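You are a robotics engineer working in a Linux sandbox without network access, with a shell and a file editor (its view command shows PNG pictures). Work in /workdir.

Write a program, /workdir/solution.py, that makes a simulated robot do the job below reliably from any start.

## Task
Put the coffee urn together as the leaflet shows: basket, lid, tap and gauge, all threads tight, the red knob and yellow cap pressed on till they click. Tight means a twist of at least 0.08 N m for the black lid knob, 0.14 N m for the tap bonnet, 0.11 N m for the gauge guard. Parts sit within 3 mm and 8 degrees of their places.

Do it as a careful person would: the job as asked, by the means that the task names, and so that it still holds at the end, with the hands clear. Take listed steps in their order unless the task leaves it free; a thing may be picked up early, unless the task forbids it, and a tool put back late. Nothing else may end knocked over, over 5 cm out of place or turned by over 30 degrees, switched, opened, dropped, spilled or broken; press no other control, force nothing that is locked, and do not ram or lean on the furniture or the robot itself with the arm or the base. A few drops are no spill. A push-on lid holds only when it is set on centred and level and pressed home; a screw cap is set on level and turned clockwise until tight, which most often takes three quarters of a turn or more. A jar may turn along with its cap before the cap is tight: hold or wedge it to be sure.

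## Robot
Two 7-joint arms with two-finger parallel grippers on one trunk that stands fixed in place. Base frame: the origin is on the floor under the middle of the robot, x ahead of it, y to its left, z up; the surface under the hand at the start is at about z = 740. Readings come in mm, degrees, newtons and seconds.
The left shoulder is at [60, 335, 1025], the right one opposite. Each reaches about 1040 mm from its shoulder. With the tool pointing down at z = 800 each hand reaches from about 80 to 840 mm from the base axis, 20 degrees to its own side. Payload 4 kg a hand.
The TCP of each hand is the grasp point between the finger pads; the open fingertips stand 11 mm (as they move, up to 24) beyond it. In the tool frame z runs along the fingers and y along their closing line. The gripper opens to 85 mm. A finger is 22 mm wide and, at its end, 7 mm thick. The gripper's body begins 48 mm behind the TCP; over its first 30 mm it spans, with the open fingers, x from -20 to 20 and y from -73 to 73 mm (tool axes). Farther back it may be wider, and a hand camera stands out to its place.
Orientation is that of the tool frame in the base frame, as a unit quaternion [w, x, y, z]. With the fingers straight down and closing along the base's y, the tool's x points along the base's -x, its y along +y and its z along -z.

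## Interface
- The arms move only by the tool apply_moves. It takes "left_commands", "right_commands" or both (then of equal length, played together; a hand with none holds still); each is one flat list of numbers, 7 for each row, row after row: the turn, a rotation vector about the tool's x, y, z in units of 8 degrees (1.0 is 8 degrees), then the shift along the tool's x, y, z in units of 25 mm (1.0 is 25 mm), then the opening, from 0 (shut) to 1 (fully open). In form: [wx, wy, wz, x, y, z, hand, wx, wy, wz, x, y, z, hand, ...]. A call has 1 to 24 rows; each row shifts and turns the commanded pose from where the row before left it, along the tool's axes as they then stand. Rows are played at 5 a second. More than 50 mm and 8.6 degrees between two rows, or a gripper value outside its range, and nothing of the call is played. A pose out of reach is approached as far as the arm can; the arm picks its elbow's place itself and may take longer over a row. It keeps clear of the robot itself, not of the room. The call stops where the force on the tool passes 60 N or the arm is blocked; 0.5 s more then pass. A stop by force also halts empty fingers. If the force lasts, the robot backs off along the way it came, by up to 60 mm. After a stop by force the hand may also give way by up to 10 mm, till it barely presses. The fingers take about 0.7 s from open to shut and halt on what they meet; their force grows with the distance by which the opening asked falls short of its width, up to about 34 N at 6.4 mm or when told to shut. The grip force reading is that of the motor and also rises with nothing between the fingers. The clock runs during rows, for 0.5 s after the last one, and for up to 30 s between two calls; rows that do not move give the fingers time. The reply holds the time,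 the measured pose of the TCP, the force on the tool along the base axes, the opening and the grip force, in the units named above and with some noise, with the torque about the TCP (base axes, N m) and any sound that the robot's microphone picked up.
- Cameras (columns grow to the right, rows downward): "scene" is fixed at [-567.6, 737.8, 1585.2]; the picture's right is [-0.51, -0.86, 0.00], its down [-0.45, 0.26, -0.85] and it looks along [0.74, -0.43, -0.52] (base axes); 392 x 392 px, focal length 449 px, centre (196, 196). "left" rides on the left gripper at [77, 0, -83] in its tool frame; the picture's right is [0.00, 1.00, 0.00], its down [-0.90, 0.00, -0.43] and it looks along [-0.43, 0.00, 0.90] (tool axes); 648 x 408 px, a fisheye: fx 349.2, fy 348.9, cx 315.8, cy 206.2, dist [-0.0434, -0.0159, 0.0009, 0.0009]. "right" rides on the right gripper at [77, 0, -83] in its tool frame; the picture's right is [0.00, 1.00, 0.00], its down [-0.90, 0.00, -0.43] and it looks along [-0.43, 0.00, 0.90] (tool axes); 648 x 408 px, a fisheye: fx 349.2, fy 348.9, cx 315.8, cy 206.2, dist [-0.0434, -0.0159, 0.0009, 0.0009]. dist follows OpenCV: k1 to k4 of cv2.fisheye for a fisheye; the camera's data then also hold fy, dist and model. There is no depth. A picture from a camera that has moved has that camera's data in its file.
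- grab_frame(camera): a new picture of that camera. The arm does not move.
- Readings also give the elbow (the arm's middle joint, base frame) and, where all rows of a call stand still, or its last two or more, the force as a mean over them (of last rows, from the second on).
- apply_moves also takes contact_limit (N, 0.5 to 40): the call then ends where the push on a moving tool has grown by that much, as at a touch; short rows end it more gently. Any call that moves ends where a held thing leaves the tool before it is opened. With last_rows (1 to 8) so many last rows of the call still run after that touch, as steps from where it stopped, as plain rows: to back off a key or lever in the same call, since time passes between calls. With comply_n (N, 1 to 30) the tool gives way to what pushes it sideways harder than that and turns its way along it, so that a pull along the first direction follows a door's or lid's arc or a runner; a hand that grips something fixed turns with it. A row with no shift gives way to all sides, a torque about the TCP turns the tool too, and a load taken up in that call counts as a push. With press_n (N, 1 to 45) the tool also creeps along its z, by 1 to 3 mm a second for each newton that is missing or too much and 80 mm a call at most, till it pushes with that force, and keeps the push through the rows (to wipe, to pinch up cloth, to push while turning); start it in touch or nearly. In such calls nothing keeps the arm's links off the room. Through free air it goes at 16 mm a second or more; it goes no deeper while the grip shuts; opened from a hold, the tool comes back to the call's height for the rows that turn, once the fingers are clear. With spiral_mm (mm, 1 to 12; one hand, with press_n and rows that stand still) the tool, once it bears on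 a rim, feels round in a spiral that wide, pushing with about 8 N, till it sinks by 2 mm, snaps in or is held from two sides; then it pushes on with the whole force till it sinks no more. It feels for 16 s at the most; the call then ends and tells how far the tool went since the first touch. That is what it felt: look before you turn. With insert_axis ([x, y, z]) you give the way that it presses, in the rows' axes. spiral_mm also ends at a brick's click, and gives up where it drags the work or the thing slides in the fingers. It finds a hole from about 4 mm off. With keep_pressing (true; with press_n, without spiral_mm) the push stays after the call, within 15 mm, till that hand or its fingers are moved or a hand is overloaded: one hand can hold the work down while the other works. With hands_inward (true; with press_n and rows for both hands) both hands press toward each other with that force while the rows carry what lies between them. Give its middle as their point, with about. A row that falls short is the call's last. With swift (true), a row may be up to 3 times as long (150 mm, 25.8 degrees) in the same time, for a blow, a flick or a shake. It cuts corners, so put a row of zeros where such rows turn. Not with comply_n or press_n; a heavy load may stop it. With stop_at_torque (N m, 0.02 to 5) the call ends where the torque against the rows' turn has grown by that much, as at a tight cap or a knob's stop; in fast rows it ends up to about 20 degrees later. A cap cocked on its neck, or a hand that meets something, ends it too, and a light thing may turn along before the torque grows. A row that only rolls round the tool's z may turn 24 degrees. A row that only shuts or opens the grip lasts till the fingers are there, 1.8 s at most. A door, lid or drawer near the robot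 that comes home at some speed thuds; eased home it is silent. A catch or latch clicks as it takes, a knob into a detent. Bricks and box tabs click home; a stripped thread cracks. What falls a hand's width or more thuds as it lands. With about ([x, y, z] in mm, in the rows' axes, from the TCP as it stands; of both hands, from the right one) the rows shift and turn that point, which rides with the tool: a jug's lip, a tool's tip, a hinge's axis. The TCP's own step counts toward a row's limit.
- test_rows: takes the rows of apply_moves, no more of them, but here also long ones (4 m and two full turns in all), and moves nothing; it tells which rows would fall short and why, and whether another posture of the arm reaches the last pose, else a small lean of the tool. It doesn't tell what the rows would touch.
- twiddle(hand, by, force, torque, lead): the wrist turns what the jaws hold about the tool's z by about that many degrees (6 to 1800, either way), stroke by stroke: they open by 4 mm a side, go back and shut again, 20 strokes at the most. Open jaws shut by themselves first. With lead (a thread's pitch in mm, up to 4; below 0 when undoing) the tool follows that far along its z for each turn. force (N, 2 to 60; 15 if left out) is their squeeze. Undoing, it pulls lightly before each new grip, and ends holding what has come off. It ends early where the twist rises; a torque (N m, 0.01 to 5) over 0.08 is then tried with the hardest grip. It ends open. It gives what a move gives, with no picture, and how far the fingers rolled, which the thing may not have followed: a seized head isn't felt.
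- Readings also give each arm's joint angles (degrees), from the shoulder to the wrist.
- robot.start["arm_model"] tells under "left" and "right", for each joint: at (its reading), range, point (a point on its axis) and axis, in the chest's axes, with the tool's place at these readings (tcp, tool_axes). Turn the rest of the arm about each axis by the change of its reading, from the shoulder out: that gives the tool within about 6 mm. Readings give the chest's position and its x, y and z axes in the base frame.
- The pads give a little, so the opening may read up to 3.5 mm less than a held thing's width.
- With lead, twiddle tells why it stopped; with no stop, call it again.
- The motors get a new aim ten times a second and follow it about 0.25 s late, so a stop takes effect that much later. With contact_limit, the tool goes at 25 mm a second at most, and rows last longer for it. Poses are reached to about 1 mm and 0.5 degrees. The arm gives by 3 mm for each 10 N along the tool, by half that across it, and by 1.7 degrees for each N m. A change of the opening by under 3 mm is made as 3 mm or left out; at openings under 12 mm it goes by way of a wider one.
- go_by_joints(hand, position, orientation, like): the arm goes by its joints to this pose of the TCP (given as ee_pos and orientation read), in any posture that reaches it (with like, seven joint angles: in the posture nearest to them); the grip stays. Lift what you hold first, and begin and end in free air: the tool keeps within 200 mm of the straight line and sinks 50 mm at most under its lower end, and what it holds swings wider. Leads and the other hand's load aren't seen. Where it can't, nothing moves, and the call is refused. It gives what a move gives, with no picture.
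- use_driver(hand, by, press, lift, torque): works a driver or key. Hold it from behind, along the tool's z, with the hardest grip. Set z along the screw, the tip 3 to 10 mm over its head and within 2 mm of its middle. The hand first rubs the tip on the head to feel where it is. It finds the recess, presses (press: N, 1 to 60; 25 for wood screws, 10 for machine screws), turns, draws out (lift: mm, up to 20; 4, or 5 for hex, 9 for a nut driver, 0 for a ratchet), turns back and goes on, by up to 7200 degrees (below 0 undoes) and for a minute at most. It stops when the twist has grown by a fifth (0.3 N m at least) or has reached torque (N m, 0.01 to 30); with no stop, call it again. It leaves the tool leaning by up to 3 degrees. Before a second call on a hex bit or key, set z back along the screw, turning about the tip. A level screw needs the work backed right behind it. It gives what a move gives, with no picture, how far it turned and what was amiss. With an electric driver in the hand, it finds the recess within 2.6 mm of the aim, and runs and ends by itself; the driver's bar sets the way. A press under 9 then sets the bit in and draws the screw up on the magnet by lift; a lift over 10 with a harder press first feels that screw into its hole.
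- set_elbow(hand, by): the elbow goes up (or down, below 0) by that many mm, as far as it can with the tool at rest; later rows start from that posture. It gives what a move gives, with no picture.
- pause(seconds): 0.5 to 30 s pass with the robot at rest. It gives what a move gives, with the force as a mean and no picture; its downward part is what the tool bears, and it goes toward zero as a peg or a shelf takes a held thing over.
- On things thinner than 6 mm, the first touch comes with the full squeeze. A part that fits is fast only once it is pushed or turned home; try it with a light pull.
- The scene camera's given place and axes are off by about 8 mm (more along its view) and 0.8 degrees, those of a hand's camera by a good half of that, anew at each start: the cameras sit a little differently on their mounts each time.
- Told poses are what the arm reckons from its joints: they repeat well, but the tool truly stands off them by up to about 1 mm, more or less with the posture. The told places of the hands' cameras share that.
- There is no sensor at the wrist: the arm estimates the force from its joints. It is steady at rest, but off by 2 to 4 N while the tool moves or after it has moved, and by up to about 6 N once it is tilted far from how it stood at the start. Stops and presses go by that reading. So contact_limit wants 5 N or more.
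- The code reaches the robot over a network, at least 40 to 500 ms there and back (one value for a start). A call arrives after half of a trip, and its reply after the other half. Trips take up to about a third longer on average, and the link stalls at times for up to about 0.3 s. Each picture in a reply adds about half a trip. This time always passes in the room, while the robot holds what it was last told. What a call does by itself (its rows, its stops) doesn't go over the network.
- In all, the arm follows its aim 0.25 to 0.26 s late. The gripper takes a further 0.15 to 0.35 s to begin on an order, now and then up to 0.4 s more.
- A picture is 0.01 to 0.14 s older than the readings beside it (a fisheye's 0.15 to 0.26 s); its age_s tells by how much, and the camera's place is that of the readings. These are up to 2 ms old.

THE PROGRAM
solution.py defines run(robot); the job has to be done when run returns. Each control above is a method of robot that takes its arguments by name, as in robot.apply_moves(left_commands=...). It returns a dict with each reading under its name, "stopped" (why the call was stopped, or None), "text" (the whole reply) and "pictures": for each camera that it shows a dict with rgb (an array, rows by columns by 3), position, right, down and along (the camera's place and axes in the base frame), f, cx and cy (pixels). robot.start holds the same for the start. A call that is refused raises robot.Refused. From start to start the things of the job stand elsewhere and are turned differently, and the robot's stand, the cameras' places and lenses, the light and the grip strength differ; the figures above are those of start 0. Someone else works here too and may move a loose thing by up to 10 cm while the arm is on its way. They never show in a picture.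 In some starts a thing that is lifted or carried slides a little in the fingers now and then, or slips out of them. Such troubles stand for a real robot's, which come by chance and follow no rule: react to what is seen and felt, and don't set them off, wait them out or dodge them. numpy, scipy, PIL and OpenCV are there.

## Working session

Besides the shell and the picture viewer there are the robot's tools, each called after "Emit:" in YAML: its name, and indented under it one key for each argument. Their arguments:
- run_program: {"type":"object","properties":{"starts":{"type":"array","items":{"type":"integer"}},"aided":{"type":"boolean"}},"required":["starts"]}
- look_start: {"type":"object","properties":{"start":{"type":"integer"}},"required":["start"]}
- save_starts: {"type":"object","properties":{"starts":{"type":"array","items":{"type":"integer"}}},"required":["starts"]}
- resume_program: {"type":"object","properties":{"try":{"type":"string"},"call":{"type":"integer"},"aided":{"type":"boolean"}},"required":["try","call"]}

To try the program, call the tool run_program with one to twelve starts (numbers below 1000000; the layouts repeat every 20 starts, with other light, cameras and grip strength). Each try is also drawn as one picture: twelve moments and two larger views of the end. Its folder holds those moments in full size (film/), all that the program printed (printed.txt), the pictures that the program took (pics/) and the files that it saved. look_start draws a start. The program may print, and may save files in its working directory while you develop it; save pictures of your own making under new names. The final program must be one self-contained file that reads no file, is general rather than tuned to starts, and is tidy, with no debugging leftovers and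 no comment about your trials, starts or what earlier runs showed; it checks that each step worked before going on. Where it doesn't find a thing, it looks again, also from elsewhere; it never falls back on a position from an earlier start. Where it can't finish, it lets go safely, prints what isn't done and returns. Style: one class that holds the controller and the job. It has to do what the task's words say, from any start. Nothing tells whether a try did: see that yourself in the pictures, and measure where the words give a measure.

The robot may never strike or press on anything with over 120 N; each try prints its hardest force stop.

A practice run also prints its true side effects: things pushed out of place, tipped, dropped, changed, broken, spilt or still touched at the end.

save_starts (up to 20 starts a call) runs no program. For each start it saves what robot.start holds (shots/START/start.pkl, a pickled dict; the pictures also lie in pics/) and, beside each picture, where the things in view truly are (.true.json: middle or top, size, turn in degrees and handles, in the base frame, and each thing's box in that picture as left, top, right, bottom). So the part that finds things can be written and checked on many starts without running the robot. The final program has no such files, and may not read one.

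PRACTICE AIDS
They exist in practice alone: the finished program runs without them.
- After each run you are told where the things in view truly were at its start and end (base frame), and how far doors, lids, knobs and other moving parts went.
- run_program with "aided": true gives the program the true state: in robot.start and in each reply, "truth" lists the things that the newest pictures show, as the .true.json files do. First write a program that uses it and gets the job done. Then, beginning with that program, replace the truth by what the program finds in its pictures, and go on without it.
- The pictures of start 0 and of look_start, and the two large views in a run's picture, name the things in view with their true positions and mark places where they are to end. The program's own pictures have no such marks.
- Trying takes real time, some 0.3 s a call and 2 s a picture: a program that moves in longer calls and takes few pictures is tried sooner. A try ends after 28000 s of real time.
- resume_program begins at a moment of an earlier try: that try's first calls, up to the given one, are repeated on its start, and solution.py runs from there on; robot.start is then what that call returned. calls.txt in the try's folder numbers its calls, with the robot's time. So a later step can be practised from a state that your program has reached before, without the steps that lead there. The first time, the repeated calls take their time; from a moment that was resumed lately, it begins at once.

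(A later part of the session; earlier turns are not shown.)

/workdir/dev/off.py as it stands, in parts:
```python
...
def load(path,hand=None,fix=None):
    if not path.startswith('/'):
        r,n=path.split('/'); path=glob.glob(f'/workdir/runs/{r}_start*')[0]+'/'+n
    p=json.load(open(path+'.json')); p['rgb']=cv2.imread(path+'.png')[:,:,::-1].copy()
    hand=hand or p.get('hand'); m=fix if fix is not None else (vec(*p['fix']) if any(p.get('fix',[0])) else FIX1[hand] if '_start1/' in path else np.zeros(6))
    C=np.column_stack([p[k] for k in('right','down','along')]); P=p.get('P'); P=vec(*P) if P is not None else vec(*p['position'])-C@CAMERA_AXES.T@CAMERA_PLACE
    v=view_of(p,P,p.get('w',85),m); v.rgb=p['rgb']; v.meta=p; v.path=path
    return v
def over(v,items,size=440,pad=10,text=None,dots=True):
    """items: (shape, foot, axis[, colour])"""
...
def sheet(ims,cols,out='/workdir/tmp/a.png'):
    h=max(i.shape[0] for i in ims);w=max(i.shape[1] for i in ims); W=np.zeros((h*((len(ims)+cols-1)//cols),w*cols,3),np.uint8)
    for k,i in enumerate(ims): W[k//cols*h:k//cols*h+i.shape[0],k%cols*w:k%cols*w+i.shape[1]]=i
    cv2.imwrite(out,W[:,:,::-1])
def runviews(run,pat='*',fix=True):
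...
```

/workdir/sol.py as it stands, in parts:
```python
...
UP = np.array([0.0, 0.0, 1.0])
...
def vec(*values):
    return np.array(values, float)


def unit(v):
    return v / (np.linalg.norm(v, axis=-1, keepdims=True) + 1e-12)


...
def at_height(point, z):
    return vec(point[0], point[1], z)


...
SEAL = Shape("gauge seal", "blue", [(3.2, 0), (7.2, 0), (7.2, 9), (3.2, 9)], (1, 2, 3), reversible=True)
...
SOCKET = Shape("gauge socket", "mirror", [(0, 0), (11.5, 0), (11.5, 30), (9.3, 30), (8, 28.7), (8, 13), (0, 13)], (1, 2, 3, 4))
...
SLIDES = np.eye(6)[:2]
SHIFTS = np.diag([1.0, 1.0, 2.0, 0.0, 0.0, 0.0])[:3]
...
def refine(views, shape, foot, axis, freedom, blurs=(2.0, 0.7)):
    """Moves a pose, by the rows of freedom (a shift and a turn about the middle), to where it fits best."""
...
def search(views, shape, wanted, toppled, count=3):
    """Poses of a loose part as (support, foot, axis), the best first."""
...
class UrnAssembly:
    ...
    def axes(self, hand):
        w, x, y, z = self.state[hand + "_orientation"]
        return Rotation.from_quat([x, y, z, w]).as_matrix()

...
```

```bash
cd /workdir; cat show.sh; cat r.sh; cat b.sh; cat dev/job.py; cat dev/hook.py; cat dev/off.py; ls runs | tail -15; ls runs/037_start108 | head -20
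```

```text
#!/bin/bash
# show.sh RUNDIR FROM [TO]
sed -n "/$2/,/${3:-^END}/p" runs/$1/printed.txt | grep -v '^$' | sed 's/(right hand)//; s/(left hand)//; s/; the commanded pose is now the measured one//; s/stopped in row/row/; s/the torque grew by the amount asked.*/TORQUE/; s/the force on the tool cha.*/TOUCH/; s/the force on the tool.*/FORCE/; s/ tilt 0 z/ z/; s/lean \[[^]]*\] //; s/  */ /g; s/\(0\.[0-9][0-9]\)[0-9]\{4,\}/\1/g' | cut -c1-${W:-170}
#!/bin/bash
# r.sh [RUN STEPNO] [extra drivers]: build the dev job, optionally resuming from a checkpoint
cd /workdir
if [ -n "$2" ]; then d=$(ls -d runs/$1* | head -1); f=$d/ck_$(printf %02d $2).ck; echo "import json; RESUME=json.loads('''$(cat $f)''')" > dev/_res.py; echo "resume try=$(basename $d) call=$(python3 -c "import json;print(json.load(open('$f'))['call'])")"; shift 2; else echo "RESUME=None" > dev/_res.py; fi
./b.sh _res job "$@"
#!/bin/bash
cd /workdir; cat src/p*.py > sol.py
if [ -n "$1" ]; then f=""; for d in "$@"; do f="$f dev/$d.py"; done; cat sol.py dev/hook.py $f > solution.py; else cp sol.py solution.py; fi
python3 -m py_compile solution.py
BY={s.name:s for s in [*SITES,*PARTS['left'],*PARTS['right']]}
def ckpt(j):
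    L=lambda a:np.asarray(a).tolist()
    json.dump(dict(call=DEV.calls,n=DEV.n,mount={h:L(m) for h,m in j.mount.items()},opening=j.opening,aim={h:[L(x) for x in a] for h,a in j.aim.items()},
      loose={p.name:[L(x) for x in v] for p,v in j.loose.items()},guesses={p.name:[[L(x) for x in g] for g in v] for p,v in j.guesses.items()},
      fitted=len(j.fitted),sites={p.name:L(v) for p,v in j.sites.items()},tap=j.tap_side,origin=L(j.origin)),open('ck_%02d.ck'%len(j.fitted),'w'))
def restore(j,c):
    A=np.array; DEV.calls=c['call']; DEV.n=c['n']; j.mount={h:A(m) for h,m in c['mount'].items()}; j.opening=c['opening']; j.aim={h:tuple(A(x) for x in a) for h,a in c['aim'].items()}
    j.loose={BY[p]:[A(x) for x in v] for p,v in c['loose'].items()}; j.guesses={BY[p]:[[A(x) for x in g] for g in v] for p,v in c['guesses'].items()}
    j.fitted=STEPS[:c['fitted']]; j.place_urn(A(c.get('urn',[0,0,0])),c['tap']); j.sites.update({BY[p]:A(v) for p,v in c.get('sites',{}).items()}); j.origin=A(c['origin'])
def wrapm(name,pre=None,post=None):
    f=getattr(UrnAssembly,name)
    def g(self,*a,**k):
        if pre: pre(self,*a,**k)
        r=f(self,*a,**k)
        if post: post(self,r,*a,**k)
        return r
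    setattr(UrnAssembly,name,g)
def tag(t): DEV.tag=t
def tstr(n):
    t=K.get(n); return '%s tilt %s z%s'%(t['centre'],t['tilt'],t['foot_top_z']) if t else '-'
def post_survey(j,r,hand,*a):
    for p in PARTS[hand]:
        if p.name in K and all(s.part is not p for s in j.fitted):
            d=[round(apart(middle_of(p,*g),K[p.name]['centre'])) for g in j.guesses[p]]
            if not d or d[0]>4: 
                print('   SURVEY MISS',p.name,d)
                if CHEAT: g=[vec(*K[p.name]['centre'])-UP*p.height/2*1,UP]; j.guesses[p].insert(0,g); j.loose.pop(p,None)
SEEN={}; CHEAT=False; STOP_AT=None
def post_look(j,v,hand):
    g=j.held[hand]
    for t in j.state.get('truth') or []:
        n=t['name']
        if g and n==g.part.name:
            d=(vec(*t['centre'])-v.place)@v.axes-(g.foot+g.axis*g.part.height/2)
            if np.linalg.norm(d)>1.6 or t['tilt']>1: print('   TRUE INHAND',n,d,'tilt',t['tilt'],'t',j.state['t'])
            SEEN.pop(n,None); continue
        if n in SEEN and np.linalg.norm(vec(*t['centre'])-SEEN[n])>4: print('   TRUE MOVED',n,SEEN[n],'->',tstr(n),'t',j.state['t'])
        SEEN[n]=vec(*t['centre'])
wrapm('look',post=post_look)
wrapm('overview',lambda j,h,*a:tag('over_'+h),lambda j,r,h,*a:tag('cal_'+h))
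wrapm('survey',post=post_survey)
wrapm('find_urn',lambda j,*a:tag('urn'),lambda j,r,*a:print('   true urn',K.get('coffee urn body') and (vec(*K['coffee urn body']['centre'])-35*toward(K['coffee urn body']['yaw']-90),K['coffee urn body']['yaw']-90)))
wrapm('find',lambda j,h,p,*a:tag('find_'+p.name),lambda j,r,h,p,*a:print('   found %.2f'%support([r[0]],p,*r[1:]),middle_of(p,*r[1:]),r[2],'true',tstr(p.name)))
wrapm('grasp',lambda j,s,*a:tag('hover_'+s.part.name),lambda j,r,s,*a:print('   held',j.held[s.hand].foot,j.held[s.hand].width))
wrapm('set_down',lambda j,s,*a:tag('spot_'+s.part.name))
wrapm('measure_rim',lambda j,s:tag('rim'))
wrapm('take_aim',lambda j,s:tag('aim_'+s.part.name),lambda j,r,s:print('   true guide',tstr(s.guide.name),'inhand',tstr(s.part.name)))
wrapm('find_seated',lambda j,s,*a:tag('seat_'+s.part.name),lambda j,r,s,*a:print('   SEATED' if r is not None else '   NOT SEATED',s.part.name,tstr(s.part.name),'want',s.seat))
wrapm('fit',lambda j,s:(ckpt(j),print('== %s t=%.0f call %d'%(s.part.name,j.state['t'],DEV.calls))))
def run(robot):
    j=UrnAssembly(robot)
    for t in robot.start.get('truth') or []: K[t['name']]=t
    try:
        if RESUME: restore(j,RESUME)
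        else: j.prepare()
        if STOP_AT: del STEPS[STOP_AT:]
        j.assemble()
    except Unfinished as e: print('UNFINISHED',e); j.give_up(e)
    print('END t',j.state['t'],'fitted',len(j.fitted)); print('\n'*2500)

import json,time
np.set_printoptions(precision=2,suppress=True,linewidth=170)
def st(j,h,tag=''):
    l=j.state; R=j.axes(h)
    print(tag,'t=%.1f'%l['t'],h[0],j.place(h),'hd %.1f'%bearing(R[:,0]),'lean',swing(-UP,R[:,2])[:2],'F',j.force(h),'Tz',l[h+'_torque'][2],'w',l[h+'_gripper_width'],l[h+'_finger_force'],(l.get('stopped') or '')[:110],(j.last or {}).get('heard') or '')
def jt(j,h): print('   joints',j.state[h+'_joint angles'],'elbow',j.state[h+'_elbow'],j.posture(h,j.place(h),j.axes(h)))
K={}; DEV=SimpleNamespace(n=0,calls=0,tag='v')
def truth(j,n):
    for t in j.state.get('truth') or []:
        if t['name']==n: return t
_call=UrnAssembly.call
def _c(self,control,**a):
    r=_call(self,control,**a); DEV.calls+=1
    for t in r.get('truth') or []: K[t['name']]=t
    if control!='grab_frame': self.last=r
    else:
        h=a['camera']; p=r['pictures'][h]; DEV.n+=1; name='%03d_%s'%(DEV.n,DEV.tag.replace(' ','_'))
        cv2.imwrite(name+'.png',p['rgb'][:,:,::-1])
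        json.dump({**{k:(v.tolist() if hasattr(v,'tolist') else v) for k,v in p.items() if k!='rgb'},'P':self.place(h).tolist(),'w':self.width(h),'hand':h,'fix':self.mount[h].tolist(),'truth':r.get('truth'),'call':DEV.calls,'t':self.state['t']},open(name+'.json','w'))
    if control=='set_elbow': print('      ELBOW raised',a['hand'],r['t'])
    if r.get('stopped') and not any(k in a for k in('contact_limit','stop_at_torque')): print('      STOP',r['stopped'],r['t'],'w',r['left_gripper_width'],r['right_gripper_width'])
    if r.get('heard'): print('      HEARD',r['heard'],'t',r['t'])
    return r
UrnAssembly.call=_c; UrnAssembly.last=None
def tpose(t):
    y,k=np.radians(t['yaw']),np.radians(t['tilt'])
    return vec(*t['centre']),t['yaw'],t['tilt']
def swivel(j,h):
    al=unit(j.place(h)-WRIST*j.axes(h)[:,2]-SHOULDER[h]); up=unit(UP-al[2]*al); e=vec(*j.state[h+'_elbow'])-SHOULDER[h]
    return np.degrees(np.arctan2(SIDE[h]*e@np.cross(up,al),e@up))
import sys, json, glob, os, time
sys.path.insert(0,'/workdir')
from sol import *
import sol
np.set_printoptions(precision=2,suppress=True,linewidth=170)
FIX1={'right':vec(1.95,-6.28,-7.2,.32,-.12,.14),'left':vec(-4.65,2.94,9.06,.24,.22,.34)}
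def load(path,hand=None,fix=None):
    if not path.startswith('/'):
        r,n=path.split('/'); path=glob.glob(f'/workdir/runs/{r}_start*')[0]+'/'+n
    p=json.load(open(path+'.json')); p['rgb']=cv2.imread(path+'.png')[:,:,::-1].copy()
    hand=hand or p.get('hand'); m=fix if fix is not None else (vec(*p['fix']) if any(p.get('fix',[0])) else FIX1[hand] if '_start1/' in path else np.zeros(6))
    C=np.column_stack([p[k] for k in('right','down','along')]); P=p.get('P'); P=vec(*P) if P is not None else vec(*p['position'])-C@CAMERA_AXES.T@CAMERA_PLACE
    v=view_of(p,P,p.get('w',85),m); v.rgb=p['rgb']; v.meta=p; v.path=path
    return v
def over(v,items,size=440,pad=10,text=None,dots=True):
    """items: (shape, foot, axis[, colour])"""
    P=[(project(v,it[1]+edges_of(it[0],it[1],it[2],v.eye)[0]),it[3] if len(it)>3 else (255,0,255)) for it in items]
    a=np.concatenate([p for p,_ in P]); a=np.clip(a,[-20,-20],[668,428]); m=(a.max(0)+a.min(0))/2; half=(a.max(0)-a.min(0)).max()/2+pad; sc=size/2/half
    M=np.array([[-sc,0,sc*m[0]+size/2],[0,-sc,sc*m[1]+size/2]])
    im=cv2.warpAffine(v.rgb,M,(size,size),flags=cv2.INTER_CUBIC)
    if dots:
        for p,c in P:
            for q in p@M[:,:2].T+M[:,2]: cv2.circle(im,(int(q[0]*16),int(q[1]*16)),16,c,-1,cv2.LINE_AA,4)
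    cv2.putText(im,text or items[0][0].name,(3,14),0,.45,(255,255,0),1,cv2.LINE_AA)
    return im
def sheet(ims,cols,out='/workdir/tmp/a.png'):
    h=max(i.shape[0] for i in ims);w=max(i.shape[1] for i in ims); W=np.zeros((h*((len(ims)+cols-1)//cols),w*cols,3),np.uint8)
    for k,i in enumerate(ims): W[k//cols*h:k//cols*h+i.shape[0],k%cols*w:k%cols*w+i.shape[1]]=i
    cv2.imwrite(out,W[:,:,::-1])
def runviews(run,pat='*',fix=True):
    d=glob.glob(f'/workdir/runs/{run}_start*')[0] if '_' not in run else '/workdir/runs/'+run
    M={}
    for f in sorted(glob.glob(d+'/[0-9]*.json')):
        p=json.load(open(f))
        if any(p['fix']): M[p['hand']]=vec(*p['fix'])
    out=[]
    for f in sorted(glob.glob(d+f'/{pat}.json')):
        out.append(load(f[:-5],fix=M.get(json.load(open(f))['hand'],np.zeros(6)) if fix else np.zeros(6)))
    return out
def rect(v,z,x0,x1,y0,y1,s=2):
    X,Y=np.meshgrid(np.arange(x1,x0,-1/s),np.arange(y1,y0,-1/s),indexing='ij')
    p=project(v,np.stack([X,Y,z+0*X],-1)).astype(np.float32)
    return cv2.remap(v.rgb,p,None,cv2.INTER_LINEAR)
036_start86
036_start88
036_start89
037_start100
037_start103
037_start106
037_start108
037_start109
037_start110
037_start112
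037_start114
037_start115
037_start116
037_start118
037_start119
001_over_right.json
001_over_right.png
002_over_right.json
002_over_right.png
003_over_right.json
003_over_right.png
004_over_right.json
004_over_right.png
005_over_right.json
005_over_right.png
006_over_right.json
006_over_right.png
007_cal_right.json
007_cal_right.png
008_cal_right.json
008_cal_right.png
009_cal_right.json
009_cal_right.png
010_cal_right.json
010_cal_right.png
```

```bash
cd /workdir; for s in 100 103 106 108; do echo "##### $s"; W=200 ./show.sh 037_start$s '^== gauge seal' '^== gauge tube' | head -42; done
```

```text
##### 100
== gauge seal t=860 call 500
 confirm [0.74]
 found 0.79 [ 374.47 -260.73 749.5 ] [0. 0. 1.] true [374.0, -261.0, 749.0] z[745.0, 754.0]
 grips [0, 122, 190, 211]
 hover gauge seal [ 374.5 -260.8 745. ] 0.83 [ 0.04 -0.07 0. ] 0.0 10
 down [ 0.71 -0. 0.49] t=873.1 r [ 378.7 -260.8 774.4] hd 0.1 F [-0.7 2.3 -0.9] Tz 0.01 w 30.0 0.0 
 shut t=875.5 r [ 379.1 -260.8 775.3] hd 0.1 F [-0.2 1.9 1.9] Tz 0.02 w 12.8 12.6 
 STOP row 2 : the held thing left the tool 876.3 w 38.0 8.4
 lifted t=876.3 r [ 378.5 -260.8 785. ] hd 0.1 F [ 0.1 1.6 -2.5] Tz -0.05 w 8.4 0.0 row 2 : the held thing left the tool 
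gauge seal: the gauge seal did not come up; trying again
 confirm [0.69]
 found 0.79 [ 373.05 -260.72 749.5 ] [0. 0. 1.] true [373.0, -261.0, 749.0] z[745.0, 754.0]
 grips [2, 123, 190, 211]
 hover gauge seal [ 373.12 -261.26 745. ] 0.82 [ 0.08 -0.54 0. ] -45.0 10
 down [-0.59 -0.27 0.19] t=895.0 r [ 375. -264. 774.1] hd -45.0 F [-0.6 1. 1. ] Tz 0.03 w 31.2 0.0 
 shut t=897.4 r [ 375. -264. 774.2] hd -45.0 F [-0.5 0.8 1.6] Tz 0.03 w 12.4 11.2 
 lifted t=898.8 r [ 375. -263.8 798.6] hd -45.0 F [-1.9 1.7 -2.5] Tz -0.07 w 12.4 11.3 
 held [ 1.81 -0. 29.23] 12.4
 grip gauge seal 0.52 0.52 [0. 0. 0.] 0.0
 aim gauge seal gauge socket 0.52 [512.94 -2.36 799. ] [ 1.37 -1. 0. ]
 true guide - inhand [511.0, -1.0, 889.0] tilt 1 z[884.0, 894.0]
 lower gauge seal [-0.05 0.38 -0.21] t=906.6 r [513.6 -5.1 854.9] hd -79.4 F [-0.2 0.1 1.6] Tz 0.08 w 12.4 10.7 row 4 : TOUCH
 sunk 0.26 [ 1.32 -6.08 28.5 ]
 seat gauge seal 0.61 0.15 [-0.8 0.13 13. ] True
 SEATED gauge seal [512.0, -2.0, 816.0] z[812.0, 821.0] want 812
== gauge tube t=915 call 540
##### 103
== gauge seal t=840 call 480
 confirm [0.78]
 found 0.81 [ 500.41 -394.74 749.5 ] [0. 0. 1.] true [500.0, -395.0, 749.0] z[745.0, 754.0]
 grips [0, 3, 9, 169]
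 hover gauge seal [ 500.84 -394.46 745. ] 0.82 [0.43 0.28 0. ] 0.0 10
 down [-0.13 0.36 0.19] t=852.4 r [ 504.2 -394.1 774.1] hd 0.1 F [ 1. -0.4 -1.8] Tz 0.22 w 31.2 0.0 
 shut t=854.9 r [ 504.3 -394.1 774.4] hd 0.1 F [ 1.1 0.1 -0.9] Tz 0.22 w 12.0 13.8 
 lifted t=856.2 r [ 504.6 -394.3 799.1] hd 0.1 F [ 0.2 -1.8 -0.5] Tz -0.11 w 12.0 12.5 
 held [ 1.85 0. 29.23] 12.0
 TRUE INHAND gauge seal [-0.94 0.71 1.24] tilt 0 t 861.9
 grip gauge seal 0.48 0.48 [0.18 0. 0.98] 0.0
 aim gauge seal gauge socket 0.48 [525.6 -65.06 799. ] [ 2.14 -1.73 0. ]
 true guide - inhand [523.0, -62.0, 887.0] z[883.0, 892.0]
 lower gauge seal [ 0.69 -0.28 0.71] t=865.9 r [527. -68.7 855.8] hd -77.2 F [-1.3 -1.2 0.6] Tz 0.18 w 12.0 12.7 row 4 : TOUCH
 sunk 0.31 [ 0.89 -6.33 28.5 ]
 seat gauge seal 0.54 0.15 [ 0.53 0.84 13. ] True
 SEATED gauge seal [525.0, -65.0, 816.0] z[812.0, 821.0] want 812
== gauge tube t=874 call 504
##### 106
== gauge seal t=1048 call 584
 confirm [0.75]
 found 0.81 [ 402.17 -517.13 744.5 ] [0. 0. 1.] true [402.0, -517.0, 744.0] z[740.0, 749.0]
 grips [0, 1, 170, 201]
 hover gauge seal [ 402.74 -517.55 740. ] 0.78 [ 0.57 -0.42 0. ] 0.0 10
 down [0.97 0.65 1.09] t=1061.2 r [ 407.2 -516.9 770. ] hd -0.1 F [ 0.4 -0.1 3.7] Tz 0.03 w 30.1 0.1 
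 shut t=1064.3 r [ 407.3 -516.8 770.1] hd -0.1 F [-0.5 -0.4 4.9] Tz 0.08 w 11.2 13.7 
 lifted t=1065.8 r [ 407. -517.3 795.2] hd -0.1 F [0.5 0.3 2.7] Tz -0.09 w 11.2 13.6 
 held [ 0.81 0. 30.32] 11.2
 TRUE INHAND gauge seal [-1.74 0.4 0.51] tilt 0 t 1070.4
 grip gauge seal 0.21 0.21 [0. 0. 0.] 0.0
 aim gauge seal gauge socket 0.49 [ 522.97 -134.74 799. ] [-0. -0.85 0. ]
 true guide - inhand [523.0, -132.0, 889.0] z[885.0, 894.0]
 lower gauge seal [ 1.09 -0.2 2.32] t=1074.6 r [ 525.1 -139.4 858.3] hd -77.6 F [ 1.6 -1.2 1.2] Tz 0.38 w 11.2 13.6 row 4 : TOUCH
 lower gauge seal [-1.1 0.15 3.08] t=1077.1 r [ 522.8 -138.8 859.1] hd -77.5 F [0.7 0.5 2. ] Tz 0.17 w 11.2 14.0 row 3 : TOUCH
 lower gauge seal [ 0.78 -0.95 0.79] t=1079.5 r [ 524.6 -140. 856.8] hd -77.5 F [-1.2 -2.2 8.6] Tz 0.19 w 11.2 14.4 
 sunk 0.49 [ 0.74 -4.34 28.5 ]
 seat gauge seal 0.67 0.15 [-0.24 -2.53 13. ] True
 SEATED gauge seal [524.0, -135.0, 830.0] tilt 29 z[822.0, 839.0] want 812
== gauge tube t=1088 call 611
##### 108
== gauge seal t=902 call 525
 confirm [0.77]
 found 0.81 [ 515.94 -447.09 749.5 ] [0. 0. 1.] true [516.0, -449.0, 749.0] z[745.0, 754.0]
 grips [0, 0, 0, 163]
 hover gauge seal [ 516.05 -446.67 745. ] 0.79 [0.1 0.41 0. ] 0.0 10
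 down [ 0.07 -0.03 -0.31] t=913.7 r [ 519.6 -446.7 773.6] hd 0.4 F [0.3 0. 2.2] Tz 0.01 w 30.8 0.0 
 shut t=915.9 r [ 520. -447. 774.1] hd 0.4 F [-0.6 0.6 0.8] Tz 0.1 w 11.5 11.2 
 lifted t=917.1 r [ 520. -446.8 798.4] hd 0.4 F [-0.6 -0.2 -0.4] Tz -0.02 w 11.5 11.1 
 held [ 1.57 -0. 28.78] 11.5
 TRUE INHAND gauge seal [-0.19 -0.31 0.81] tilt 2 t 922.5
 grip gauge seal 0.28 0.28 [0. 0. 0.] 0.0
 aim gauge seal gauge socket 0.52 [ 526.87 -160.02 799. ] [ 3.1 -0.54 0. ]
 true guide - inhand [525.0, -159.0, 888.0] tilt 2 z[884.0, 893.0]
 lower gauge seal [ 0.29 -0.36 3.02] t=926.5 r [ 528. -164. 857.6] hd -77.6 F [-0.1 -0.4 0.3] Tz -0.04 w 11.5 11.4 row 4 : TOUCH
 lower gauge seal [-0.05 -1.35 1. ] t=929.0 r [ 527.6 -164.8 855.6] hd -77.6 F [0.8 0.4 0.8] Tz -0.01 w 11.5 11.2 row 3 : TOUCH
 sunk 0.58 [-0.53 -3.22 28.5 ]
 hover gauge seal [ 526.35 -163.18 827.5 ] 0.59 [-0.03 0.18 0. ] -77.5 10
 down [-0.4 1.09 -0.01] t=938.0 r [ 526.7 -165.5 856.4] hd -77.6 F [0.4 1.3 1.6] Tz 0.04 w 31.2 0.0 
 shut t=940.2 r [ 527. -165.4 856.8] hd -77.6 F [0.9 0.8 2.1] Tz -0.01 w 8.5 0.5 
gauge seal: the gauge seal is not between the fingers; trying again
 seat gauge seal 0.84 0.15 [-4.07 -1.2 13. ] False
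 SEATED gauge seal [525.0, -161.0, 830.0] tilt 22 z[822.0, 838.0] want 812
 sunk 0.81 [-0.35 0.21 28.5 ]
 hover gauge seal [ 526.28 -163.49 827.5 ] 0.60 [ 2.45 -2.43 0. ] -77.5 10
 down [-0.34 -0.11 -0.11] t=958.3 r [ 526.7 -167. 856.3] hd -76.9 F [-0.2 -0.6 0.8] Tz -0.07 w 31.2 0.0 
 shut t=960.6 r [ 527.1 -167. 856.8] hd -76.9 F [1.8 0.2 2. ] Tz -0.04 w 8.8 0.5 
gauge seal: the gauge seal is not between the fingers; trying again
 seat gauge seal 0.83 0.15 [-4.36 -1.29 13. ] False
 SEATED gauge seal [525.0, -161.0, 830.0] tilt 22 z[822.0, 838.0] want 812
 sunk 0.82 [-0.97 -0.06 28.5 ]
 hover gauge seal [ 526.35 -163.17 827.5 ] 0.67 [ 2.58 -2.2 0. ] -77.5 10
 down [-0.4 -0.13 -0.31] t=978.8 r [ 526.7 -166.7 856.1] hd -77.6 F [0.8 0.3 2.2] Tz -0.1 w 28.8 0.0 
 shut t=981.0 r [ 528.3 -166.1 857.3] hd -77.9 F [ 3.4 -0.3 3.1] Tz 0.0 w 5.5 2.0 
gauge seal: the gauge seal is not between the fingers; trying again
 seat gauge seal 0.82 0.15 [-3.94 -0.78 13. ] False
 SEATED gauge seal [525.0, -161.0, 830.0] tilt 22 z[822.0, 838.0] want 812
 sunk 0.79 [-1.61 -0.05 28.5 ]
 hover gauge seal [ 525.94 -162.55 827.5 ] 0.67 [ 2.42 -2.13 0. ] -77.5 10
 down [0.5 0.06 0.39] t=999.7 r [ 527.2 -165.9 856.8] hd -77.4 F [-0.1 0. 0.5] Tz 0.07 w 28.8 0.1 
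 shut t=1001.9 r [ 527.1 -165.9 856.8] hd -77.4 F [-0.1 0.1 0.4] Tz 0.09 w 10.0 0.1 
gauge seal: the gauge seal is not between the fingers; trying again
 seat gauge seal 0.79 0.15 [-4.5 -1.14 13. ] False
```

```bash
cd /workdir; for s in 109 112 115 118 119; do echo "##### $s"; W=200 ./show.sh 037_start$s '^== gauge seal' '^== gauge tube' | grep -E 'shut|held|INHAND|lower|sunk|SEATED|again|aim|true guide|down' | head -22; done
```

```text
##### 109
 down [ 0.36 0.08 -0.21] t=987.3 r [ 402.4 -387.5 773.7] hd 0.1 F [ 1.3 2.2 -1.3] Tz 0.03 w 30.8 0.0 
 shut t=990.0 r [ 402.5 -387.5 774.2] hd 0.1 F [ 2. 2. -0.9] Tz -0.09 w 10.9 17.3 
 held [ 1.13 0. 28.93] 10.9
 aim gauge seal gauge socket 0.59 [ 538.34 -138.18 799. ] [ 2.12 -0.35 0. ]
 true guide - inhand [536.0, -137.0, 888.0] tilt 1 z[883.0, 893.0]
 lower gauge seal [-0.76 -0.01 0.6 ] t=1000.0 r [ 538.5 -141.9 855.3] hd -75.1 F [-1.1 1.4 -0.8] Tz -0.13 w 10.9 17.6 row 4 : TOUCH
 sunk 0.35 [ 1.99 -5.96 28.5 ]
 SEATED gauge seal [538.0, -138.0, 816.0] z[812.0, 821.0] want 812
##### 112
 down [-0.57 0.21 0.29] t=1037.3 r [ 452.5 -469.6 769.2] hd 45.3 F [1.4 1.2 1.6] Tz 0.06 w 29.9 0.0 
 shut t=1040.4 r [ 452.7 -469.6 769.5] hd 45.3 F [1.5 1.4 2. ] Tz 0.07 w 12.1 11.5 
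 held [ 2.06 0. 29.3 ] 12.1
 aim gauge seal gauge socket 0.54 [ 522.76 -112.84 799. ] [ 0.25 -1.31 0. ]
 true guide - inhand [522.0, -110.0, 889.0] z[885.0, 894.0]
 lower gauge seal [-0.06 -0.09 0.52] t=1054.1 r [ 523.6 -116.2 855.7] hd -76.9 F [-0.3 0. 5.2] Tz -0.02 w 12.1 11.6 
 sunk 0.29 [ 0.65 -5.82 28.5 ]
 SEATED gauge seal [522.0, -112.0, 816.0] z[812.0, 821.0] want 812
##### 115
 down [ 0.27 -0.09 0.19] t=1051.8 r [ 627. -494.6 769.1] hd -0.3 F [-1.2 -0.4 1.1] Tz -0.08 w 30.7 0.0 
 shut t=1054.3 r [ 627. -494.5 769.4] hd 0.3 F [-0.7 -0.1 1.2] Tz 0.03 w 12.0 10.0 
 held [ 1.46 -0. 29.31] 12.0
 TRUE INHAND gauge seal [-0.73 1.13 1.09] tilt 1 t 1060.5
 aim gauge seal gauge socket 0.6 [ 523.2 -140.44 799. ] [1.16 0.12 0. ]
 true guide - inhand [521.0, -140.0, 888.0] tilt 1 z[884.0, 893.0]
 lower gauge seal [-0.12 0.04 2.7 ] t=1064.7 r [ 524.1 -144. 857.8] hd -75.7 F [2.1 0. 2.2] Tz 0.25 w 12.0 9.5 row 4 : TOUCH
 lower gauge seal [ 0.47 -0.85 0.4 ] t=1067.2 r [ 524.6 -144.9 855.5] hd -76.2 F [-2.7 -5.5 6.4] Tz 0.05 w 12.0 9.5 
 sunk 0.6 [ 0.47 -3.93 28.5 ]
 SEATED gauge seal [522.0, -141.0, 830.0] tilt 23 z[823.0, 838.0] want 812
##### 118
 down [-0.37 0.32 -0.61] t=1106.8 r [ 511.8 -489.8 768.3] hd -0.1 F [2.6 1.6 1.1] Tz 0.14 w 30.4 0.0 
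 shut t=1110.5 r [ 512. -489.8 768.6] hd -0.1 F [2.7 1.7 1.1] Tz 0.14 w 12.8 11.5 
 held [ 1.84 0. 28.41] 12.8
 aim gauge seal gauge socket 0.62 [ 520.58 -118.51 799. ] [ 0.4 -0.26 0. ]
 true guide - inhand [520.0, -117.0, 889.0] tilt 1 z[884.0, 893.0]
 lower gauge seal [ 0.71 -0.12 1.42] t=1122.8 r [ 522.1 -121.8 855.7] hd -76.0 F [3.7 2.5 2. ] Tz 0.19 w 12.4 11.1 row 4 : TOUCH
 sunk 0.59 [ 1.08 -4.22 28.5 ]
 SEATED gauge seal [521.0, -119.0, 830.0] tilt 29 z[822.0, 838.0] want 812
##### 119
 down [-0.08 0.01 0.89] t=1091.7 r [ 398.5 -470.7 769.8] hd 0.1 F [ 0.7 1.9 -0.3] Tz 0.08 w 30.8 0.0 
 shut t=1095.4 r [ 398.6 -470.8 770.1] hd 0.1 F [ 0.7 1.9 -0.4] Tz 0.07 w 12.4 12.6 
 held [ 1.81 -0. 29.94] 12.4
 TRUE INHAND gauge seal [-1.55 -0.64 -0.03] tilt 0 t 1101.9
 aim gauge seal gauge socket 0.53 [529.23 -90.61 799. ] [ 0.4 -1.11 0. ]
 true guide - inhand [528.0, -87.0, 889.0] z[884.0, 893.0]
 lower gauge seal [ 0.22 -0.02 2.29] t=1106.9 r [530.2 -93.9 858.1] hd -74.3 F [ 3.2 0.9 -1.5] Tz 0.05 w 12.0 11.6 row 4 : TOUCH
 lower gauge seal [ 0.29 -0.03 2.11] t=1109.6 r [530.5 -94. 857.9] hd -74.3 F [ 0.4 -2.5 7.1] Tz 0.05 w 12.0 12.3 
 lower gauge seal [1.59 0.07 1.61] t=1112.2 r [531.8 -93.9 857.4] hd -74.3 F [ 0.6 -3.2 7.5] Tz 0.12 w 12.0 11.8 
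 sunk 0.85 [ 0.8 -1.07 28.5 ]
 down [-0.14 -0.02 0.99] t=1124.4 r [531.1 -94.4 857.4] hd -74.4 F [ 1.5 0.7 -1.2] Tz 0.1 w 31.6 0.0 
 shut t=1127.6 r [531.4 -94.3 857.7] hd -74.4 F [ 1.8 0.3 -0.8] Tz 0.12 w 12.4 12.0 
 held [ 1.83 -0. 30.04] 12.4
gauge seal: the gauge seal has not sunk in; trying again
 TRUE INHAND gauge seal [-2.34 -0.4 0.37] tilt 5 t 1134.6
 aim gauge seal gauge socket 0.52 [529.25 -90.36 799. ] [0.02 0.26 0. ]
 true guide - inhand [529.0, -88.0, 889.0] tilt 5 z[883.0, 894.0]
 lower gauge seal [ 0.47 -0.08 2.31] t=1139.6 r [530.7 -93.8 858.2] hd -74.4 F [ 0.3 -0.5 -1.1] Tz 0.14 w 12.4 11.4 row 4 : TOUCH
 lower gauge seal [-0.5 -0.65 2.29] t=1142.6 r [529.7 -94.2 858.2] hd -74.8 F [ 1.6 1.4 -0.5] Tz 0.01 w 12.4 11.8 row 3 : TOUCH
 lower gauge seal [ 1.45 -0.8 0.71] t=1145.2 r [531.4 -94.6 856.6] hd -74.2 F [ 0.1 -3. 5.4] Tz 0.12 w 12.4 11.9 
 sunk 0.5 [ 0.61 -5.28 28.5 ]
 SEATED gauge seal [529.0, -89.0, 828.0] tilt 21 z[820.0, 836.0] want 812
```

```bash
cd /workdir; ls runs/037_start106/*seal*.png runs/037_start108/*seal*.png | head -30; PYTHONPATH=dev:$PYTHONPATH python3 - <<'E'
from off import *
ims=[]
for s in (106,108,103,115,118,119):
    vs=runviews(f'037_start{s}','*_gauge_seal')
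    a=[i for i,v in enumerate(vs) if 'aim' in v.path][0]
    for v in vs[a:a+3]:
        t=[t for t in v.meta['truth'] if t['name']=='gauge seal']
        c=vec(*t[0]['centre']) if t else v.place
        ims.append(over(v,[(SEAL,c-4.5*UP,UP)],size=260,pad=28,text=f"{s} {os.path.basename(v.path)[:8]} {t and (t[0]['centre'][2],t[0]['tilt'])}",dots=False))
sheet(ims,6)
E
```

```text
runs/037_start106/121_find_gauge_seal.png
runs/037_start106/122_find_gauge_seal.png
runs/037_start106/123_hover_gauge_seal.png
runs/037_start106/124_aim_gauge_seal.png
runs/037_start106/125_aim_gauge_seal.png
runs/037_start106/126_seat_gauge_seal.png
runs/037_start108/112_find_gauge_seal.png
runs/037_start108/113_find_gauge_seal.png
runs/037_start108/114_hover_gauge_seal.png
runs/037_start108/115_aim_gauge_seal.png
runs/037_start108/116_aim_gauge_seal.png
runs/037_start108/117_hover_gauge_seal.png
runs/037_start108/118_seat_gauge_seal.png
runs/037_start108/119_seat_gauge_seal.png
runs/037_start108/120_hover_gauge_seal.png
runs/037_start108/121_seat_gauge_seal.png
runs/037_start108/122_seat_gauge_seal.png
runs/037_start108/123_hover_gauge_seal.png
runs/037_start108/124_seat_gauge_seal.png
runs/037_start108/125_seat_gauge_seal.png
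runs/037_start108/126_hover_gauge_seal.png
runs/037_start108/127_seat_gauge_seal.png
runs/037_start108/128_seat_gauge_seal.png
runs/037_start108/129_hover_gauge_seal.png
runs/037_start108/130_seat_gauge_seal.png
runs/037_start108/131_seat_gauge_seal.png
runs/037_start108/132_hover_gauge_seal.png
runs/037_start108/133_seat_gauge_seal.png
runs/037_start108/134_seat_gauge_seal.png
runs/037_start108/135_hover_gauge_seal.png
```

View /workdir/tmp/a.png

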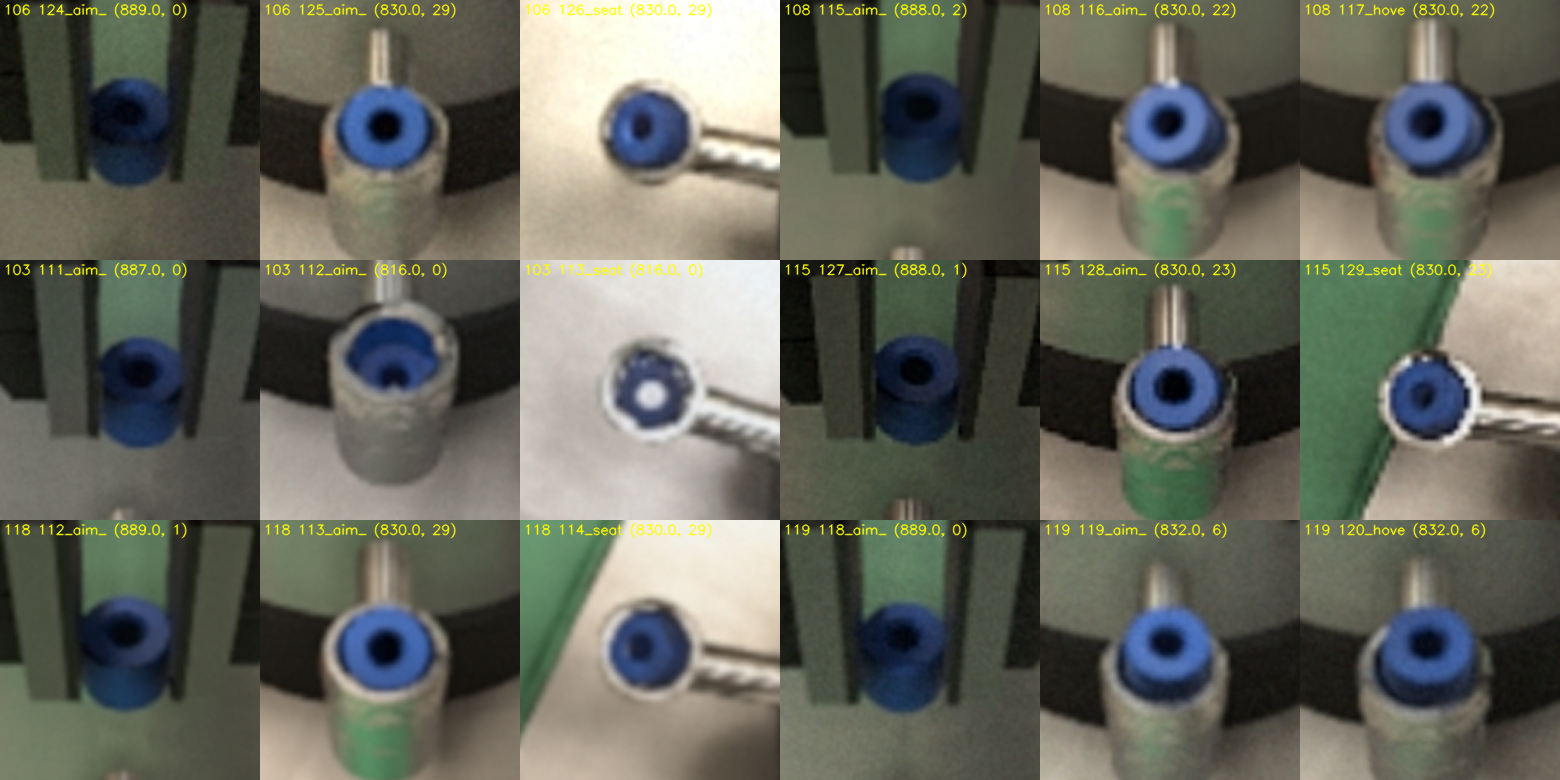

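```bash
cd /workdir; PYTHONPATH=dev:$PYTHONPATH python3 - <<'E'
from off import *
import re
rows=[]
for d in sorted(glob.glob('runs/03[0-7]_start*')):
    fs=sorted(glob.glob(d+'/*_aim_gauge_seal.json'))
    if not fs: continue
    run=os.path.basename(d)
    v=load(os.path.abspath(fs[0][:-5]))
    T={t['name']:t for t in v.meta['truth']}
    if 'gauge seal' not in T: continue
    txt=open(d+'/printed.txt').read()
    seg=txt[txt.index('== gauge seal'):]
    a=seg.index('aim gauge seal')
    held=[float(x) for x in re.findall(r'held \[([^\]]*)\]',seg[:a])[-1].split()]
    aim=vec(*[float(x) for x in re.search(r'aim gauge seal gauge socket [\d.]+ \[([^\]]*)\]',seg).group(1).split()])
    out=unit(at_height(v.axes[:,0],0)); side=np.cross(UP,out)
    foot=v.place+v.axes@held
    true=vec(*T['gauge seal']['centre'])
    # in-hand picture fit with z fixed
    f2,_=refine([v],SEAL,foot,UP,SLIDES,(2.,.7))
    f3,_=refine([v],SEAL,foot,UP,SHIFTS,(2.,.7))
    s3,_=refine([v],SOCKET,aim,UP,SHIFTS,(2.,.7))
    m=re.findall(r'SEATED gauge (?:tube|guard) \[([^\]]*)\]',txt)
    sock=np.mean([[float(x) for x in k.split(',')] for k in m],0) if m else None
    res=re.search(r'SEATED gauge seal \[([^\]]*)\]( tilt \d+)?',seg)
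    e1=true-foot-4.5*UP
    e2=(sock-aim) if sock is not None else vec(9,9,9)*np.nan
    print(run,'seal true-model out %.1f side %.1f z %.1f | pic out %.1f side %.1f | pic3 %.1f %.1f | sock true-est out %.1f side %.1f | s3 %.1f %.1f'%(e1@out,e1@side,e1[2],(f2-foot)@out,(f2-foot)@side,(f3-foot)@out,(f3-foot)[2],e2@out,e2@side,(s3-aim)@out,(s3-aim)[2]),res and res.group(1).split(',')[2],res and res.group(2))
    rows.append([e1@out,e1@side,e1[2],(f2-foot)@out,(f2-foot)@side,e2@out,e2@side])
print(np.nanmedian(rows,0),np.nanmean(rows,0),np.nanstd(rows,0))
E
```

```text
030_start60 seal true-model out -0.4 side -0.4 z 0.3 | pic out -0.2 side 0.3 | pic3 -8.5 -8.2 | sock true-est out 2.3 side -0.1 | s3 -1.8 -3.1  816.0  tilt 0
030_start61 seal true-model out -0.0 side 0.3 z -0.8 | pic out 0.0 side -0.1 | pic3 -9.0 -8.7 | sock true-est out 1.1 side -0.9 | s3 -1.6 -2.6  816.0  tilt 0
030_start69 seal true-model out -0.3 side -0.1 z -0.0 | pic out 0.2 side -1.0 | pic3 -7.0 -7.2 | sock true-est out -1.0 side 0.4 | s3 -2.0 -3.8  816.0  tilt 0
030_start70 seal true-model out -0.7 side 0.1 z -0.8 | pic out 0.2 side -0.5 | pic3 -9.3 -9.2 | sock true-est out 0.5 side -1.2 | s3 -2.1 -3.7  816.0  tilt 0
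030_start76 seal true-model out -1.0 side 0.5 z -0.8 | pic out 1.0 side -0.5 | pic3 -10.1 -11.0 | sock true-est out -0.4 side -0.9 | s3 -3.0 -5.2  816.0  tilt 0
032_start82 seal true-model out -0.1 side 0.8 z -0.5 | pic out 0.7 side -0.2 | pic3 -12.1 -12.8 | sock true-est out 0.2 side 1.2 | s3 -3.1 -4.9  816.0  tilt 0
032_start84 seal true-model out -0.1 side -0.1 z -0.0 | pic out -0.2 side -0.9 | pic3 -9.2 -8.6 | sock true-est out -0.2 side 0.1 | s3 -2.1 -3.4  816.0  tilt 0
032_start85 seal true-model out 0.2 side -0.4 z -0.8 | pic out -0.1 side -0.1 | pic3 -9.6 -9.1 | sock true-est out 0.5 side -0.0 | s3 -2.2 -3.7  816.0  tilt 0
032_start87 seal true-model out -1.1 side 0.4 z -0.1 | pic out 0.2 side -0.7 | pic3 -9.6 -9.5 | sock true-est out -1.8 side 0.1 | s3 -2.6 -4.6  816.0  tilt 0
032_start89 seal true-model out -1.1 side -0.2 z -0.8 | pic out -0.1 side 0.3 | pic3 -6.4 -6.4 | sock true-est out -0.2 side -0.2 | s3 -1.4 -2.8  816.0  tilt 0
032_start91 seal true-model out -0.2 side 0.2 z 0.1 | pic out 0.4 side 1.3 | pic3 -9.1 -9.0 | sock true-est out 0.2 side -1.2 | s3 -3.1 -5.1  816.0  tilt 0
032_start92 seal true-model out -1.5 side 0.0 z -0.4 | pic out 0.3 side 0.2 | pic3 -6.8 -6.8 | sock true-est out -2.6 side 0.2 | s3 -2.8 -4.8  816.0  tilt 0
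032_start93 seal true-model out -1.3 side 0.2 z -0.4 | pic out -0.0 side -0.2 | pic3 -10.2 -9.2 | sock true-est out -1.3 side 0.3 | s3 -3.5 -5.5  816.0  tilt 0
032_start97 seal true-model out -1.5 side -0.3 z -0.4 | pic out -0.4 side 0.2 | pic3 -8.6 -7.8 | sock true-est out 0.1 side -0.1 | s3 -3.0 -5.0  816.0  tilt 0
032_start98 seal true-model out -0.3 side 0.7 z 0.1 | pic out 0.9 side 2.0 | pic3 -8.3 -8.6 | sock true-est out 71.4 side 84.8 | s3 -2.8 -4.8  833.0  tilt 6
037_start100 seal true-model out -0.4 side -0.3 z 0.3 | pic out -0.1 side -0.3 | pic3 -7.3 -7.0 | sock true-est out 0.5 side -1.0 | s3 -2.9 -4.9  816.0  tilt 0
037_start103 seal true-model out -1.1 side -0.7 z -1.1 | pic out 0.5 side 0.4 | pic3 -10.7 -11.0 | sock true-est out 47.2 side -26.4 | s3 -1.5 -2.4  816.0  tilt 0
037_start106 seal true-model out -1.8 side -0.4 z -0.2 | pic out -1.0 side -1.7 | pic3 -10.9 -9.2 | sock true-est out 172.0 side 46.8 | s3 -3.2 -5.6  830.0  tilt 29
037_start108 seal true-model out -0.3 side 0.3 z -0.8 | pic out 0.1 side 2.5 | pic3 -12.8 -12.4 | sock true-est out nan side nan | s3 -1.6 -2.6  830.0  tilt 22
037_start109 seal true-model out -0.5 side -0.6 z -0.6 | pic out 0.2 side -0.6 | pic3 -7.1 -7.3 | sock true-est out -0.3 side -0.3 | s3 -2.2 -3.8  816.0  tilt 0
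037_start112 seal true-model out -1.1 side -0.1 z 0.1 | pic out 0.0 side -0.3 | pic3 -6.4 -6.5 | sock true-est out -1.0 side -0.6 | s3 -2.5 -4.5  816.0  tilt 0
037_start115 seal true-model out -0.9 side -1.1 z -0.9 | pic out -0.1 side -0.3 | pic3 -7.7 -7.7 | sock true-est out 138.7 side 41.6 | s3 -1.7 -3.0  830.0  tilt 23
037_start118 seal true-model out -1.0 side -0.1 z -0.0 | pic out -0.1 side -1.9 | pic3 -7.3 -7.0 | sock true-est out 0.3 side -0.7 | s3 -1.7 -3.0  830.0  tilt 29
037_start119 seal true-model out -1.5 side 0.6 z 0.3 | pic out -0.4 side -1.2 | pic3 -12.5 -11.4 | sock true-est out 99.6 side -3.1 | s3 -2.5 -4.2  828.0  tilt 21
[-0.82 -0.08 -0.37  0.04 -0.24  0.18 -0.1 ] [-0.76 -0.02 -0.34  0.09 -0.12 22.87  6.04] [ 0.54  0.46  0.43  0.42  1.   48.49 21.86]
```

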